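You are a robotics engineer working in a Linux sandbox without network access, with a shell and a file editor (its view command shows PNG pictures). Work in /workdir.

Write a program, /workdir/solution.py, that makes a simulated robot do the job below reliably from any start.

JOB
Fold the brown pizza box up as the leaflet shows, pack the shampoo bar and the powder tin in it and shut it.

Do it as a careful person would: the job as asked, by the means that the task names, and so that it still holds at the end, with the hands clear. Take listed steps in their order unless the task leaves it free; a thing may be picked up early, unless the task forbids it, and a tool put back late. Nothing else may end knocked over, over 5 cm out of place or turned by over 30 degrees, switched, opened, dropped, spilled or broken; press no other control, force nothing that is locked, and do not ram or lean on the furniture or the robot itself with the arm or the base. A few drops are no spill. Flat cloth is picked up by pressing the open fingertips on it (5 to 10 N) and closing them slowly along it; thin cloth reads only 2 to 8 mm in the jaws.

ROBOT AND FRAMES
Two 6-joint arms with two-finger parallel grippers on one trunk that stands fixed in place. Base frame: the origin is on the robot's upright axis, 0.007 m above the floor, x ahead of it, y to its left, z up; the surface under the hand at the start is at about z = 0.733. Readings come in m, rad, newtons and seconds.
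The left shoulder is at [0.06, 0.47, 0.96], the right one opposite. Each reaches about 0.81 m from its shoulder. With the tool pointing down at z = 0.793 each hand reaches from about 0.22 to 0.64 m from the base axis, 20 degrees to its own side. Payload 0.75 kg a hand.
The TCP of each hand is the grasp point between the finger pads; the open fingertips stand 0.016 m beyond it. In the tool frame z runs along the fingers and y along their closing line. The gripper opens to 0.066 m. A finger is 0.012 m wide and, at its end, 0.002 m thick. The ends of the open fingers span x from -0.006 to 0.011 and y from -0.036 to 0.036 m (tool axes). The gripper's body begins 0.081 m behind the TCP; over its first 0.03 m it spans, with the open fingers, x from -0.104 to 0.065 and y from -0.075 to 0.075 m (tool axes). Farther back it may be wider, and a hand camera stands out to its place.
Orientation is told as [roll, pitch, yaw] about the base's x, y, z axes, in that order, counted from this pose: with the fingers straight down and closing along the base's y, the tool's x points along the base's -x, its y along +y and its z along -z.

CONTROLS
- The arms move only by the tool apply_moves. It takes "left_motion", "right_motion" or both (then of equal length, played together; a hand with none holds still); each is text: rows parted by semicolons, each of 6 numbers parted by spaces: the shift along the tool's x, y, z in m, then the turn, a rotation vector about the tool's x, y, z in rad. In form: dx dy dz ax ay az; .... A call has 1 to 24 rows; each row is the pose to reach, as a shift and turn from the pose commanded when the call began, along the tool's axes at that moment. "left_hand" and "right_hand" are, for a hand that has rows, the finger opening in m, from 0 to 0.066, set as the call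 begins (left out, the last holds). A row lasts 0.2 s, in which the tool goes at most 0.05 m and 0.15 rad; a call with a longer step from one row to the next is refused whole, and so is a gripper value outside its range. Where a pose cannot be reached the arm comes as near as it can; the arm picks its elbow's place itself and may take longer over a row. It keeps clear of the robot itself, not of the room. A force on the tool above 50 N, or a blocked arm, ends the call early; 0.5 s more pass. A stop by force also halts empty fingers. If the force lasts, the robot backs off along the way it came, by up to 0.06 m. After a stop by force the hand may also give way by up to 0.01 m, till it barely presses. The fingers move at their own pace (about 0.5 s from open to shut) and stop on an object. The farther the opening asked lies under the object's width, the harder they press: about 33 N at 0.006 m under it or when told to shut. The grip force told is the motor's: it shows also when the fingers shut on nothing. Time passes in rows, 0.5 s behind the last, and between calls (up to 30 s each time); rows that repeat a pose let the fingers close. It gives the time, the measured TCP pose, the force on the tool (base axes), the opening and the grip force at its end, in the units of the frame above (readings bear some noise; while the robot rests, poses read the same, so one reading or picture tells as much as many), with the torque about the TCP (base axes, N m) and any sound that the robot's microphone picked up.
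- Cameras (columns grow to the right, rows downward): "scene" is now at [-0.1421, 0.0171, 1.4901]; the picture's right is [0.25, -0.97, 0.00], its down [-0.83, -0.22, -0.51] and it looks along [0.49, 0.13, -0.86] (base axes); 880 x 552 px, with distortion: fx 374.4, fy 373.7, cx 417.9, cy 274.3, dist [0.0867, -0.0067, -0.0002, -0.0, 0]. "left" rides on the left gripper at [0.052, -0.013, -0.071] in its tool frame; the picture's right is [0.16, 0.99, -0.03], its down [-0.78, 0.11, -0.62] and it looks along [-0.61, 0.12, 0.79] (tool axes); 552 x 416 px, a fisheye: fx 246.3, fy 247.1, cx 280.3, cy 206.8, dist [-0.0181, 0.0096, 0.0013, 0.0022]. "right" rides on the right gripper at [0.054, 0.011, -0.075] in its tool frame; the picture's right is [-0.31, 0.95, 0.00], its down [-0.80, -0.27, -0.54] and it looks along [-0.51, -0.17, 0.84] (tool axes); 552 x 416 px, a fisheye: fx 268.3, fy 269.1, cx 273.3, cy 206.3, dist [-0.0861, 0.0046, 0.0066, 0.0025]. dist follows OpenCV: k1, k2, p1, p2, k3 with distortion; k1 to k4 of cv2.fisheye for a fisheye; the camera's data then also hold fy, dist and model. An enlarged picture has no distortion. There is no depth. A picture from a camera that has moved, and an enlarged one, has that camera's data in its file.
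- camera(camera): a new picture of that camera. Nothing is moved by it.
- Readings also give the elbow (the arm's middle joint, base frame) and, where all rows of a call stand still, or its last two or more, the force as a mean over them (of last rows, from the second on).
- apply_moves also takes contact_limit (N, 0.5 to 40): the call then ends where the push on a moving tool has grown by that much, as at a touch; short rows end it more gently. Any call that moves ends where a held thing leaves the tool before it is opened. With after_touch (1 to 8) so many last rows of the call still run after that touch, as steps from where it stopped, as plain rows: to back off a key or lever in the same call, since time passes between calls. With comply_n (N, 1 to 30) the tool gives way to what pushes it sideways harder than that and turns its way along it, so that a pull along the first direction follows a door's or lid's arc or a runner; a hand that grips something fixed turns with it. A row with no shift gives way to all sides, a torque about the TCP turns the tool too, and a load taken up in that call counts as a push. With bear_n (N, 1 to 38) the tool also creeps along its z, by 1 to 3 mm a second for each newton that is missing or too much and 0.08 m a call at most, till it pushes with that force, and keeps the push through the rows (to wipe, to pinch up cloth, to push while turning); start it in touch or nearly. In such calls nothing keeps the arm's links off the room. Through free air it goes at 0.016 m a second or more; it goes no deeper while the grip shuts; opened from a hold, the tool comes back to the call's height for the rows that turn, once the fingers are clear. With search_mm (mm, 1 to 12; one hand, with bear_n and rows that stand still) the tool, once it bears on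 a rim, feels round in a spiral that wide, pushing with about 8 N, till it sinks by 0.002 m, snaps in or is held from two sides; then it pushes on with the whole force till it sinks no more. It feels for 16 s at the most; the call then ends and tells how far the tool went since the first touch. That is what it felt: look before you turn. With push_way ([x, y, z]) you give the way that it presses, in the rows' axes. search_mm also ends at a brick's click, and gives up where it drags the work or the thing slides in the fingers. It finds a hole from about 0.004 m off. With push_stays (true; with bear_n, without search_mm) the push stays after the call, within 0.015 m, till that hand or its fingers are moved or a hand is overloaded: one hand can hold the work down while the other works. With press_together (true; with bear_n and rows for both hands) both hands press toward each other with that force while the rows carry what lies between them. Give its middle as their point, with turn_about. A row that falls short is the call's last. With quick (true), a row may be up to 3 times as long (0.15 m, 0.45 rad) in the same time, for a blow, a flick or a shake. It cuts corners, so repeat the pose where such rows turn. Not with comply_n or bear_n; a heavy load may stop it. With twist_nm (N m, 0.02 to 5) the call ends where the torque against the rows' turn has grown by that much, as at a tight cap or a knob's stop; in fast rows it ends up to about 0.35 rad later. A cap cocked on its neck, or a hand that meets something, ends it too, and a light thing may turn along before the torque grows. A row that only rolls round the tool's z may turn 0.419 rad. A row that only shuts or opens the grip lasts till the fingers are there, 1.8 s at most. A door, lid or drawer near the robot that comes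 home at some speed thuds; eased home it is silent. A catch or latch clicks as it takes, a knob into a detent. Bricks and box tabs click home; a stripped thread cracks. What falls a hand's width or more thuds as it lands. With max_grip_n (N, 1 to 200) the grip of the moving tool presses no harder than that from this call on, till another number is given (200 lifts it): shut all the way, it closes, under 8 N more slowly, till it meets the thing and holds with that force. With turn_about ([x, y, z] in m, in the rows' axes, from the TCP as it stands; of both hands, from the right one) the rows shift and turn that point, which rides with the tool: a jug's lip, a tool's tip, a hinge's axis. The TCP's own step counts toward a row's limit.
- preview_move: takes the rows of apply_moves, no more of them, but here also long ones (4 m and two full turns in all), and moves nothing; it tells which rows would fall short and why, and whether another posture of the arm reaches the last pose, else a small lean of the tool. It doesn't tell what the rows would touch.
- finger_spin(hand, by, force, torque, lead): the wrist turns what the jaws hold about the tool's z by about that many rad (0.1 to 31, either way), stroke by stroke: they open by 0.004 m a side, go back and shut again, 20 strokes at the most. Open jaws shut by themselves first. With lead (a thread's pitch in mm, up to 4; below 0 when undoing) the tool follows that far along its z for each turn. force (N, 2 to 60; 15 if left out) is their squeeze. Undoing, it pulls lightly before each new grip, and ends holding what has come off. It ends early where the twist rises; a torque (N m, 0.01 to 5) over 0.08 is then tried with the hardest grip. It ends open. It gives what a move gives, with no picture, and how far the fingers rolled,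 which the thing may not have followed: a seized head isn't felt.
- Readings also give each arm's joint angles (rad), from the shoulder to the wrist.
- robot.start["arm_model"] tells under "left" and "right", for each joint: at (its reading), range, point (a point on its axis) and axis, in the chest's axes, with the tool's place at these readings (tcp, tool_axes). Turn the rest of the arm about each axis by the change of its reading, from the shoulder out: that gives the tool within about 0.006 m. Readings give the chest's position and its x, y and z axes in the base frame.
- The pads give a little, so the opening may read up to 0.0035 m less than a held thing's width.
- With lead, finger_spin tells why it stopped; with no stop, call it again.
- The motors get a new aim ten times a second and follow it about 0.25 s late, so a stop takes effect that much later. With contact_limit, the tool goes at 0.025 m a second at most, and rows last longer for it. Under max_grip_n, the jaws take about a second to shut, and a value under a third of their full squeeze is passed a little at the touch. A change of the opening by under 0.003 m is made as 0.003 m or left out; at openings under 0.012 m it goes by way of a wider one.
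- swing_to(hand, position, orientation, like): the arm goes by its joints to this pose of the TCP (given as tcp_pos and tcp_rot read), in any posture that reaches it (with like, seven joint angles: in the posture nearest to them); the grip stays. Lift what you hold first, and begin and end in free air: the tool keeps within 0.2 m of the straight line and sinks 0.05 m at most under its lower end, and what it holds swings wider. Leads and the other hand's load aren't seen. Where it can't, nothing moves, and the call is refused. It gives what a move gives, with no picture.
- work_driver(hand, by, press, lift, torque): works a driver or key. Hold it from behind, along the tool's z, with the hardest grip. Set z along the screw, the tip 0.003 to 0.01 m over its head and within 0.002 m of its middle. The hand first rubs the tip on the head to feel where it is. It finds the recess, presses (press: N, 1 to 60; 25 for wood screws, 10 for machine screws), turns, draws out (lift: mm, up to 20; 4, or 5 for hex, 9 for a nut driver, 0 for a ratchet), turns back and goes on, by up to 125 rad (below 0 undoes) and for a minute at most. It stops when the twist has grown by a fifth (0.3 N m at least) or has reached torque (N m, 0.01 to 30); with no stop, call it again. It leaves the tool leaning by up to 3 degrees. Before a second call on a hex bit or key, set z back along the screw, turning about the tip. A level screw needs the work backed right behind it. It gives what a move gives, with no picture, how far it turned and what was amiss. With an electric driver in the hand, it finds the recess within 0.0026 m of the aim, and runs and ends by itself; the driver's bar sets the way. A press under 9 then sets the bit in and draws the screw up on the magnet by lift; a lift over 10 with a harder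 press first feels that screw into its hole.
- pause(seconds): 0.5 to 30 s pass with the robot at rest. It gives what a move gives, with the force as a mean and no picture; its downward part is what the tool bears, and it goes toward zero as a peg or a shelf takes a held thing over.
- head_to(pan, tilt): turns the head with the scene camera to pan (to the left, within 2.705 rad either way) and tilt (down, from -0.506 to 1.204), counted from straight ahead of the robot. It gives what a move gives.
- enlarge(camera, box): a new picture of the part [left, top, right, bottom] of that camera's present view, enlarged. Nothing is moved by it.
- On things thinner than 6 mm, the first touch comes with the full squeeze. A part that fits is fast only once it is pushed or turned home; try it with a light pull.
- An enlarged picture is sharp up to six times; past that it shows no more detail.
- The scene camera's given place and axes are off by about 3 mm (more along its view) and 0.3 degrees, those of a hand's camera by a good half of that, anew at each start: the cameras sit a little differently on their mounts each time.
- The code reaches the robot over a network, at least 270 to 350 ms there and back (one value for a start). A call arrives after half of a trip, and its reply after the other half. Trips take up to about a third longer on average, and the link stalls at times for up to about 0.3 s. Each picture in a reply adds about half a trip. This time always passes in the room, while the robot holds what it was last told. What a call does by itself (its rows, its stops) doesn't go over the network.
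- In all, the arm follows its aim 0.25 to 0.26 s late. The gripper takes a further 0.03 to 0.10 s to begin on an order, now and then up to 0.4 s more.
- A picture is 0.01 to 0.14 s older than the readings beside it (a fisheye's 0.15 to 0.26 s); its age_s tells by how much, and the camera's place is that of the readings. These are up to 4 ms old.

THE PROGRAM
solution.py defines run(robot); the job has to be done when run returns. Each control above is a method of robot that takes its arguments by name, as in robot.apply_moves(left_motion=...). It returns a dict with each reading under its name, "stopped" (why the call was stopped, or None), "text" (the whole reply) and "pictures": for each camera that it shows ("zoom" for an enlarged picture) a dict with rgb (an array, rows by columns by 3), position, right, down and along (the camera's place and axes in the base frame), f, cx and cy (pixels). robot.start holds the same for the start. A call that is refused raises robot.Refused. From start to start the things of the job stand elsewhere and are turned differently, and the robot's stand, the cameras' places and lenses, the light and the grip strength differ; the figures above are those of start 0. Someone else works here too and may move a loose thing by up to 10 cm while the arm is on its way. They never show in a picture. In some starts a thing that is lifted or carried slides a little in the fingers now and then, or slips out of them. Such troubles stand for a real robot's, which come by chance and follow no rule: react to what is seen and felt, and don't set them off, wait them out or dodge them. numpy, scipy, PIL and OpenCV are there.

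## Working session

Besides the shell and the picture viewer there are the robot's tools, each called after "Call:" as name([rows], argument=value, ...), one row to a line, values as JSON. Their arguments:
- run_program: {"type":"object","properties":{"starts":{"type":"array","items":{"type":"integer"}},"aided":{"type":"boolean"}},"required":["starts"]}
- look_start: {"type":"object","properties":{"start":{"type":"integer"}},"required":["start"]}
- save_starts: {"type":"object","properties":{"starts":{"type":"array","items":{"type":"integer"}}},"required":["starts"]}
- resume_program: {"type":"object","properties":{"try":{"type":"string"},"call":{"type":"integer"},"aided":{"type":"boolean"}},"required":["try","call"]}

Start 0 reads:
time_s: 0.0
left_tcp_pos: [0.3281, 0.131, 1.0045]
left_tcp_rot: [0.018, 0.016, -0.003]
left_contact_force: [-0.2, 0.2, 0.8]
left_moment: [-0.02, -0.01, 0.0]
left_gripper_width: 0.0661
left_gripper_force: 0.1
left_joint angles: [0.902, 0.274, 0.0, 1.393, 0.002, 1.499, 0.897]
left_elbow: [0.1459, 0.361, 1.2332]
right_tcp_pos: [0.3593, -0.212, 1.0159]
right_tcp_rot: [-0.014, 0.017, 0.005]
right_contact_force: [0.1, 0.6, -0.4]
right_moment: [0.04, -0.04, 0.01]
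right_gripper_width: 0.0661
right_gripper_force: 0.1
right_joint angles: [0.712, 0.141, 0.0, 1.538, 0.0, 1.484, 0.705]
right_elbow: [0.1371, -0.4042, 1.249]
chest position: [0.0, -0.0, 0.9599]
chest axes: [[1.0, -0.0001, 0.0], [0.0001, 1.0, 0.0], [0.0, 0.0, 1.0]]
head pan, tilt: [0.257, 1.04]
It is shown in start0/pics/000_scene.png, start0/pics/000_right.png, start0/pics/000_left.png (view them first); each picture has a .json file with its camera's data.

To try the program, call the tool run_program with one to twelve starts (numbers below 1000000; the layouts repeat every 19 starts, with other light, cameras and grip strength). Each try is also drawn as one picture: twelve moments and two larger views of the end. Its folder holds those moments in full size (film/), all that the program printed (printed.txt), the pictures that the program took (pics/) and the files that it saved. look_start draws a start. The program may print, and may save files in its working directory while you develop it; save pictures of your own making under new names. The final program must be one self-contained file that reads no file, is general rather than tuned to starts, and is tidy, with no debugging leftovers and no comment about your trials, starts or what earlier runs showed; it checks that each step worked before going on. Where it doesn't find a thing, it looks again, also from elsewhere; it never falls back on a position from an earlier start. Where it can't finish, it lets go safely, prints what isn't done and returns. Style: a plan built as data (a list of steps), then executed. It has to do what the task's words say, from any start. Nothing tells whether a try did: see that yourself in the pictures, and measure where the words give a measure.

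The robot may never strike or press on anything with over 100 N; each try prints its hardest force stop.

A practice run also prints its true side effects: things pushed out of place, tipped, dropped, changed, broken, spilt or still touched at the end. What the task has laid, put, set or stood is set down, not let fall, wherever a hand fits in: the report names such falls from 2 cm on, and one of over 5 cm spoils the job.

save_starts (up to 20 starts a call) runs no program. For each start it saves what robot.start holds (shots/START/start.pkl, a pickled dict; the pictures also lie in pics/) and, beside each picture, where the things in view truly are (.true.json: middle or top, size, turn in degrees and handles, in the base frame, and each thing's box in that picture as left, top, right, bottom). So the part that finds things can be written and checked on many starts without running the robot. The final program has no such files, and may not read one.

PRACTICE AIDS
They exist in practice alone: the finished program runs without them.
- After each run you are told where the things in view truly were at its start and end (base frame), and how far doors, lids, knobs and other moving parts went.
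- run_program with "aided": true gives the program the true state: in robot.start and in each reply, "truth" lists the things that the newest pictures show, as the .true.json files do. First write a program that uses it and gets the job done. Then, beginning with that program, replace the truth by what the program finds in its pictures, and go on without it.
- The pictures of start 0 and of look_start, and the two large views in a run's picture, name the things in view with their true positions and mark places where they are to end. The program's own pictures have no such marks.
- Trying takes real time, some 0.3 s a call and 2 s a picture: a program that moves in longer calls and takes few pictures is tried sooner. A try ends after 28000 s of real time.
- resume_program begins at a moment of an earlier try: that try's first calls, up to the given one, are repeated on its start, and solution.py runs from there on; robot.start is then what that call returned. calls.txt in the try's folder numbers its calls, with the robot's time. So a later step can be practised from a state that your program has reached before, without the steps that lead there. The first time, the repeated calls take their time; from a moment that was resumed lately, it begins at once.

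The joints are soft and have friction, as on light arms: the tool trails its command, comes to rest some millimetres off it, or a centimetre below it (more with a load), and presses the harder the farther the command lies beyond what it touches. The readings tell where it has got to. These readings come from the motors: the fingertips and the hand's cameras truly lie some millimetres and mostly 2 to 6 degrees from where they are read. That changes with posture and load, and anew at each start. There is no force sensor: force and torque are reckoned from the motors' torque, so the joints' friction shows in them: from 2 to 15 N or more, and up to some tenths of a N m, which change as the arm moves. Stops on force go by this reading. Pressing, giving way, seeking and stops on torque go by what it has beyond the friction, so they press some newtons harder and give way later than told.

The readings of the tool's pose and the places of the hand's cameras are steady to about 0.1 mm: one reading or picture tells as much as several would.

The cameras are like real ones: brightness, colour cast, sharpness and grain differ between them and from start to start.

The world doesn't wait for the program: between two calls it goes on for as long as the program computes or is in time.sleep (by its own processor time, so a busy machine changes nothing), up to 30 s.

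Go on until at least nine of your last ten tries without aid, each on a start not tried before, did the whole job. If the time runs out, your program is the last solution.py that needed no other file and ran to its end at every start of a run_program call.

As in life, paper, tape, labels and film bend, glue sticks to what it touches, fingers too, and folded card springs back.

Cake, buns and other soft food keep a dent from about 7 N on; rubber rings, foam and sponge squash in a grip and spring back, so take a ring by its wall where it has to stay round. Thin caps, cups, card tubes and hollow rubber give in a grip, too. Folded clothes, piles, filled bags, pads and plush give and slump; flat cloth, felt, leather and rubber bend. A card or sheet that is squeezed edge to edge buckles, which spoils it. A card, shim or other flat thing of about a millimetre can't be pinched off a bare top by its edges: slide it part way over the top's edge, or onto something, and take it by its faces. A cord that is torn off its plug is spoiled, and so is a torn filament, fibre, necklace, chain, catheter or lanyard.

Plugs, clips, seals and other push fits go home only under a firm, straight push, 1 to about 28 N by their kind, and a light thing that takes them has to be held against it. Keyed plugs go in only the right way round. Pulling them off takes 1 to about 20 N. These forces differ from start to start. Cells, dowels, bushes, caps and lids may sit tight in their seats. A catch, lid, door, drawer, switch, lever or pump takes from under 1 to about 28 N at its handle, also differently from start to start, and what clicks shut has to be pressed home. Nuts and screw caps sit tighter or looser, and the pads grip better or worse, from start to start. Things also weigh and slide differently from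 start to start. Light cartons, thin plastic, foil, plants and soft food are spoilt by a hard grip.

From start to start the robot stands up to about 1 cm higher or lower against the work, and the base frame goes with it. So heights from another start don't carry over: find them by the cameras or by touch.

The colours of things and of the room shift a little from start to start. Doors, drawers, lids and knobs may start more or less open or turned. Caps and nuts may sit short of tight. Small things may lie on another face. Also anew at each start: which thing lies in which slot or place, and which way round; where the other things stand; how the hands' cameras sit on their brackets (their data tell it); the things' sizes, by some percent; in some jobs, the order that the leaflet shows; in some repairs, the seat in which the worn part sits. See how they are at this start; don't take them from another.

```bash
cd /workdir && ls -laR . | head -50 && cat start0/pics/*.json
```

```text
.:
total 16
drwxr-xr-x  4 agent agent 4096 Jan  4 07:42 .
drwxr-xr-x 22 root  root  4096 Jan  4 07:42 ..
drwxr-xr-x  2 agent agent 4096 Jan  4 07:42 pics
drwxr-xr-x  3 agent agent 4096 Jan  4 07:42 start0

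./pics:
total 8
drwxr-xr-x 2 agent agent 4096 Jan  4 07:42 .
drwxr-xr-x 4 agent agent 4096 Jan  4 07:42 ..

./start0:
total 12
drwxr-xr-x 3 agent agent 4096 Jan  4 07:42 .
drwxr-xr-x 4 agent agent 4096 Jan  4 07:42 ..
drwxr-xr-x 2 agent agent 4096 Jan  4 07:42 pics

./start0/pics:
total 1400
drwxr-xr-x 2 agent agent   4096 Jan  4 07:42 .
drwxr-xr-x 3 agent agent   4096 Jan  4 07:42 ..
-rw-r--r-- 1 agent agent    272 Jan  1  1970 000_left.json
-rw-r--r-- 1 agent agent 344988 Jan  1  1970 000_left.png
-rw-r--r-- 1 agent agent    275 Jan  1  1970 000_right.json
-rw-r--r-- 1 agent agent 306948 Jan  1  1970 000_right.png
-rw-r--r-- 1 agent agent    275 Jan  1  1970 000_scene.json
-rw-r--r-- 1 agent agent 756499 Jan  1  1970 000_scene.png
{"position": [0.2778, 0.1175, 1.0765], "right": [-0.1564, 0.9864, 0.0508], "down": [0.79, 0.0941, 0.6059], "along": [0.5929, 0.1348, -0.7939], "f": 246.3, "cx": 280.3, "cy": 206.8, "fy": 247.1, "dist": [-0.0181, 0.0096, 0.0013, 0.0022], "model": "fisheye", "age_s": 0.181}{"position": [0.3079, -0.201, 1.0911], "right": [0.3068, 0.9516, -0.0164], "down": [0.8127, -0.2531, 0.5249], "along": [0.4954, -0.1744, -0.851], "f": 268.3, "cx": 273.3, "cy": 206.3, "fy": 269.1, "dist": [-0.0861, 0.0046, 0.0066, 0.0025], "model": "fisheye", "age_s": 0.193}{"position": [-0.1421, 0.0171, 1.4901], "right": [0.2542, -0.9672, 0.0], "down": [-0.8342, -0.2193, -0.506], "along": [0.4894, 0.1286, -0.8625], "f": 374.4, "cx": 417.9, "cy": 274.3, "fy": 373.7, "dist": [0.0867, -0.0067, -0.0002, -0.0, 0], "model": "radial", "age_s": 0.026}
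```

View /workdir/start0/pics/000_scene.png

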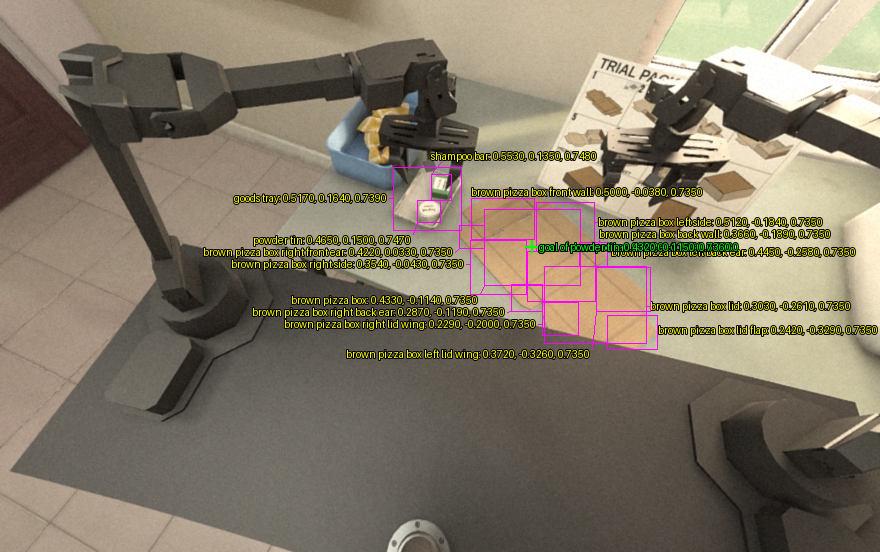

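View /workdir/start0/pics/000_left.png

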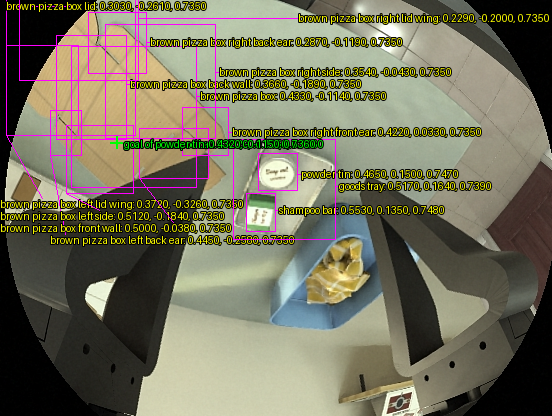

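View /workdir/start0/pics/000_right.png

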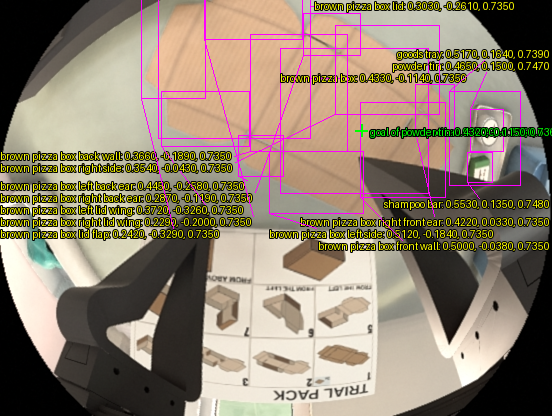

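Call:
save_starts(starts=[0,1,2,3,4,5,6,7,8,9,10,11,12,13,14,15,16,17,18])

```text
shots/0: start.pkl, pics/000_scene.true.json, pics/000_right.true.json, pics/000_left.true.json
shots/1: start.pkl, pics/000_scene.true.json, pics/000_right.true.json, pics/000_left.true.json
shots/2: start.pkl, pics/000_scene.true.json, pics/000_right.true.json, pics/000_left.true.json
shots/3: start.pkl, pics/000_scene.true.json, pics/000_right.true.json, pics/000_left.true.json
shots/4: start.pkl, pics/000_scene.true.json, pics/000_right.true.json, pics/000_left.true.json
shots/5: start.pkl, pics/000_scene.true.json, pics/000_right.true.json, pics/000_left.true.json
shots/6: start.pkl, pics/000_scene.true.json, pics/000_right.true.json, pics/000_left.true.json
shots/7: start.pkl, pics/000_scene.true.json, pics/000_right.true.json, pics/000_left.true.json
shots/8: start.pkl, pics/000_scene.true.json, pics/000_right.true.json, pics/000_left.true.json
shots/9: start.pkl, pics/000_scene.true.json, pics/000_right.true.json, pics/000_left.true.json
shots/10: start.pkl, pics/000_scene.true.json, pics/000_right.true.json, pics/000_left.true.json
shots/11: start.pkl, pics/000_scene.true.json, pics/000_right.true.json, pics/000_left.true.json
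shots/12: start.pkl, pics/000_scene.true.json, pics/000_right.true.json, pics/000_left.true.json
shots/13: start.pkl, pics/000_scene.true.json, pics/000_right.true.json, pics/000_left.true.json
shots/14: start.pkl, pics/000_scene.true.json, pics/000_right.true.json, pics/000_left.true.json
shots/15: start.pkl, pics/000_scene.true.json, pics/000_right.true.json, pics/000_left.true.json
shots/16: start.pkl, pics/000_scene.true.json, pics/000_right.true.json, pics/000_left.true.json
shots/17: start.pkl, pics/000_scene.true.json, pics/000_right.true.json, pics/000_left.true.json
shots/18: start.pkl, pics/000_scene.true.json, pics/000_right.true.json, pics/000_left.true.json
```

```bash
cd /workdir && ls -R shots | head -40; nproc; free -g; python -V; pip list 2>/dev/null | head -80
```

```text
shots:
0
1
10
11
12
13
14
15
16
17
18
2
3
4
5
6
7
8
9

shots/0:
pics
start.pkl

shots/0/pics:
000_left.json
000_left.png
000_left.true.json
000_right.json
000_right.png
000_right.true.json
000_scene.json
000_scene.png
000_scene.true.json

shots/1:
pics
start.pkl

2
               total        used        free      shared  buff/cache   available
Mem:               3           0           3           0           0           3
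Swap:              0           0           0
Python 3.13.15
```

```bash
cd /workdir && cat shots/0/pics/000_scene.true.json; echo; python -c "
import pickle,numpy as np,cv2,scipy,PIL
print(np.__version__,cv2.__version__,scipy.__version__,PIL.__version__)
s=pickle.load(open('shots/0/start.pkl','rb'))
for k,v in s.items():
    if k=='pictures':
        for c,p in v.items(): print(c,{a:(b if a!='rgb' else b.shape) for a,b in p.items()})
    else: print(k,':',v)
"; python -c "import matplotlib" ; python -c "import mujoco"; ls $(python -c "import numpy,os;print(os.path.dirname(os.path.dirname(numpy.__file__)))")
```

```text
{"time_s": 0.0, "things": [{"name": "brown pizza box", "centre": [0.433, -0.114, 0.735], "size": [0.163, 0.153, 0.003], "yaw": 138.0, "tilt": 0, "foot_top_z": [0.733, 0.736], "box": [484, 209, 580, 285]}, {"name": "shampoo bar", "centre": [0.553, 0.135, 0.748], "size": [0.067, 0.044, 0.021], "yaw": -179.0, "tilt": 0, "foot_top_z": [0.737, 0.758], "box": [431, 174, 451, 200]}, {"name": "brown pizza box inside", "top": [0.432, -0.115, 0.736], "size": [0.136, 0.116], "yaw": 138.0}, {"name": "powder tin", "centre": [0.465, 0.15, 0.747], "size": [0.058, 0.058, 0.02], "yaw": 108.0, "tilt": 0, "foot_top_z": [0.737, 0.757], "box": [417, 200, 440, 222]}, {"name": "brown pizza box back wall", "centre": [0.366, -0.189, 0.735], "moves": "turns", "axis": [-0.75, 0.66, 0.0], "pivot": [0.382, -0.171, 0.735], "now": -0.0, "shut_open": [90.0, 0.0], "box": [527, 251, 595, 301]}, {"name": "brown pizza box lid", "centre": [0.303, -0.261, 0.735], "moves": "turns", "axis": [-0.75, 0.66, 0.0], "pivot": [0.35, -0.207, 0.735], "now": 0.0, "shut_open": [90.0, 0.0], "box": [544, 266, 646, 343]}, {"name": "brown pizza box left back ear", "centre": [0.445, -0.258, 0.735], "handles":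 [[0.424, -0.267, 0.735]], "moves": "turns", "axis": [-0.75, 0.66, 0.0], "pivot": [0.464, -0.239, 0.735], "now": 0.0, "shut_open": [90.0, 0.0], "box": [579, 242, 607, 266]}, {"name": "brown pizza box right front ear", "centre": [0.422, 0.033, 0.735], "handles": [[0.44, 0.047, 0.735]], "moves": "turns", "axis": [0.75, -0.66, 0.0], "pivot": [0.402, 0.012, 0.735], "now": -0.0, "shut_open": [90.0, 0.0], "box": [459, 225, 484, 248]}, {"name": "brown pizza box right back ear", "centre": [0.287, -0.119, 0.735], "handles": [[0.277, -0.137, 0.735]], "moves": "turns", "axis": [-0.75, 0.66, 0.0], "pivot": [0.305, -0.098, 0.735], "now": 0.0, "shut_open": [90.0, 0.0], "box": [511, 284, 542, 311]}, {"name": "brown pizza box left lid wing", "centre": [0.372, -0.326, 0.735], "handles": [[0.375, -0.343, 0.735]], "moves": "turns", "axis": [-0.66, -0.75, 0.0], "pivot": [0.36, -0.312, 0.735], "now": 0.0, "shut_open": [90.0, 0.0], "box": [596, 267, 650, 311]}, {"name": "brown pizza box right lid wing", "centre": [0.229, -0.2, 0.735], "handles": [[0.212, -0.199, 0.735]], "moves": "turns", "axis": [0.66, 0.75, 0.0], "pivot": [0.245, -0.21, 0.735], "now": 0.0, "shut_open": [90.0, 0.0], "box": [542, 302, 578, 335]}, {"name": "brown pizza box right side", "centre": [0.354, -0.043, 0.735], "moves": "turns", "axis": [0.66, 0.75, 0.0], "pivot": [0.372, -0.06, 0.735], "now": -0.0, "shut_open": [90.0, 0.0], "box": [470, 240, 526, 294]}, {"name": "brown pizza box left side", "centre": [0.512, -0.184, 0.735], "moves": "turns", "axis": [-0.66, -0.75, 0.0], "pivot": [0.494, -0.168, 0.735], "now": -0.0, "shut_open": [90.0, 0.0], "box": [536, 202, 594, 251]}, {"name": "brown pizza box lid flap", "centre": [0.242, -0.329, 0.735], "handles": [[0.234, -0.338, 0.735]], "moves": "turns", "axis": [-0.75, 0.66, 0.0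], "pivot": [0.255, -0.314, 0.735], "now": 0.0, "shut_open": [90.0, 0.0], "box": [607, 315, 657, 349]}, {"name": "goods tray", "centre": [0.517, 0.164, 0.739], "size": [0.118, 0.183, 0.012], "yaw": 79.0, "tilt": 0, "foot_top_z": [0.733, 0.745], "box": [393, 167, 461, 230]}, {"name": "brown pizza box front wall", "centre": [0.5, -0.038, 0.735], "moves": "turns", "axis": [0.75, -0.66, 0.0], "pivot": [0.483, -0.056, 0.735], "now": -0.0, "shut_open": [90.0, 0.0], "box": [471, 198, 534, 239]}]}
2.3.5 4.12.0 1.16.1 12.3.0
stopped : None
text : time_s: 0.0
left_tcp_pos: [0.3281, 0.131, 1.0045]
left_tcp_rot: [0.018, 0.016, -0.003]
left_contact_force: [-0.2, 0.2, 0.8]
left_moment: [-0.02, -0.01, 0.0]
left_gripper_width: 0.0661
left_gripper_force: 0.1
left_joint angles: [0.902, 0.274, 0.0, 1.393, 0.002, 1.499, 0.897]
left_elbow: [0.1459, 0.361, 1.2332]
right_tcp_pos: [0.3593, -0.212, 1.0159]
right_tcp_rot: [-0.014, 0.017, 0.005]
right_contact_force: [0.1, 0.6, -0.4]
right_moment: [0.04, -0.04, 0.01]
right_gripper_width: 0.0661
right_gripper_force: 0.1
right_joint angles: [0.712, 0.141, 0.0, 1.538, 0.0, 1.484, 0.705]
right_elbow: [0.1371, -0.4042, 1.249]
chest position: [0.0, -0.0, 0.9599]
chest axes: [[1.0, -0.0001, 0.0], [0.0001, 1.0, 0.0], [0.0, 0.0, 1.0]]
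head pan, tilt: [0.257, 1.04]
time_s : 0.0
left_tcp_pos : [0.3281, 0.131, 1.0045]
left_tcp_rot : [0.018, 0.016, -0.003]
left_contact_force : [-0.2, 0.2, 0.8]
left_moment : [-0.02, -0.01, 0.0]
left_gripper_width : 0.0661
left_gripper_force : 0.1
left_joint angles : [0.902, 0.274, 0.0, 1.393, 0.002, 1.499, 0.897]
left_elbow : [0.1459, 0.361, 1.2332]
right_tcp_pos : [0.3593, -0.212, 1.0159]
right_tcp_rot : [-0.014, 0.017, 0.005]
right_contact_force : [0.1, 0.6, -0.4]
right_moment : [0.04, -0.04, 0.01]
right_gripper_width : 0.0661
right_gripper_force : 0.1
right_joint angles : [0.712, 0.141, 0.0, 1.538, 0.0, 1.484, 0.705]
right_elbow : [0.1371, -0.4042, 1.249]
chest position : [0.0, -0.0, 0.9599]
chest axes : [[1.0, -0.0001, 0.0], [0.0001, 1.0, 0.0], [0.0, 0.0, 1.0]]
head pan, tilt : [0.257, 1.04]
scene {'position': array([-0.1421,  0.0171,  1.4901]), 'right': array([ 0.2542, -0.9672,  0.    ]), 'down': array([-0.8342, -0.2193, -0.506 ]), 'along': array([ 0.4894,  0.1286, -0.8625]), 'f': 374.4, 'cx': 417.9, 'cy': 274.3, 'fy': 373.7, 'dist': array([ 0.0867, -0.0067, -0.0002, -0.    ,  0.    ]), 'model': 'radial', 'age_s': 0.026, 'rgb': (552, 880, 3)}
right {'position': array([ 0.3079, -0.201 ,  1.0911]), 'right': array([ 0.3068,  0.9516, -0.0164]), 'down': array([ 0.8127, -0.2531,  0.5249]), 'along': array([ 0.4954, -0.1744, -0.851 ]), 'f': 268.3, 'cx': 273.3, 'cy': 206.3, 'fy': 269.1, 'dist': array([-0.0861,  0.0046,  0.0066,  0.0025]), 'model': 'fisheye', 'age_s': 0.193, 'rgb': (416, 552, 3)}
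left {'position': array([0.2778, 0.1175, 1.0765]), 'right': array([-0.1564,  0.9864,  0.0508]), 'down': array([0.79  , 0.0941, 0.6059]), 'along': array([ 0.5929,  0.1348, -0.7939]), 'f': 246.3, 'cx': 280.3, 'cy': 206.8, 'fy': 247.1, 'dist': array([-0.0181,  0.0096,  0.0013,  0.0022]), 'model': 'fisheye', 'age_s': 0.181, 'rgb': (416, 552, 3)}
arm_model : {'left': {'at': [0.90146, 0.27349, 0.0, 1.3926, 0.00105, 1.49941, 0.89797], 'range': [[-3.05433, 3.05433], [-1.81514, 1.22173], [0.0, 0.0], [0.03491, 3.10669], [-3.05433, 3.05433], [-1.8326, 2.19911], [-3.05433, 3.05433]], 'point': [[0.06, 0.47, -0.048], [0.06, 0.47, 0.0], [0.06, 0.47, 0.0], [0.1458, 0.3615, 0.2728], [0.2694, 0.2053, 0.2537], [0.3311, 0.1273, 0.2442], [0.3295, 0.1292, 0.1395]], 'axis': [[0.0, 0.0, -1.0], [0.7843, 0.6204, 0.0], [0.0, 0.0, 0.0], [0.7843, 0.6204, 0.0], [-0.6176, 0.7807, 0.0952], [0.7842, 0.6205, -0.0011], [0.0157, -0.0181, 0.9997]], 'slides': [False, False, False, False, False, False, False], 'tcp': [0.3281, 0.1309, 0.0445], 'tool_axes': [[-0.9999, 0.0026, 0.015], [0.0028, 0.9998, 0.0181], [-0.0149, 0.0181, -0.9997]]}, 'right': {'at': [0.71157, 0.14207, 0.0, 1.53798, 0.0007, 1.48423, 0.70459], 'range': [[-3.05433, 3.05433], [-1.81514, 1.22173], [0.0, 0.0], [0.03491, 3.10669], [-3.05433, 3.05433], [-1.8326, 2.19911], [-3.05433, 3.05433]], 'point': [[0.06, -0.47, -0.0481], [0.06, -0.47, 0.0], [0.06, -0.47, 0.0], [0.1368, -0.4038, 0.2885], [0.2874, -0.2739, 0.2667], [0.3627, -0.209, 0.2558], [0.3608, -0.2105, 0.1511]], 'axis': [[0.0, 0.0, 1.0], [-0.653, 0.7574, 0.0], [0.0, 0.0, 0.0], [-0.653, 0.7574, 0.0], [0.7529, 0.6491, -0.1092], [-0.6529, 0.7574, 0.0008], [-0.0178, -0.0143, -0.9997]], 'slides': [False, False, False, False, False, False, False], 'tcp': [0.3592, -0.2119, 0.0561], 'tool_axes':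 [[-0.9998, -0.0058, 0.017], [-0.0061, 0.9999, -0.0142], [-0.017, -0.0143, -0.9998]]}}
OpenGL
PIL
__pycache__
absl
absl_py-2.2.2.dist-info
etils
etils-1.12.0.dist-info
fsspec
fsspec-2024.12.0.dist-info
glfw
glfw-2.10.0.dist-info
importlib_resources
importlib_resources-6.4.4.dist-info
mujoco
mujoco-3.10.0.dist-info
mujoco.libs
numpy
numpy-2.3.5.dist-info
numpy.libs
pillow-12.3.0.dist-info
pillow.libs
pyopengl-3.1.10.dist-info
scipy
scipy-1.16.1.dist-info
scipy.libs
typing_extensions-4.15.0.dist-info
typing_extensions.py
zipp
zipp-3.21.0.dist-infoTraceback (most recent call last):
  File "<string>", line 1, in <module>
    import matplotlib
ModuleNotFoundError: No module named 'matplotlib'
```

```bash
cd /workdir && mkdir -p v && python -c "
from PIL import Image
for k in range(0,19,6):
    W=Image.new('RGB',(880*2,552*3))
    for i in range(k,min(k+6,19)):
        W.paste(Image.open(f'shots/{i}/pics/000_scene.png'),(((i-k)%2)*880,((i-k)//2)*552))
    W.save(f'v/sc{k}.jpg',quality=88)
"
```

```text
(no output)
```

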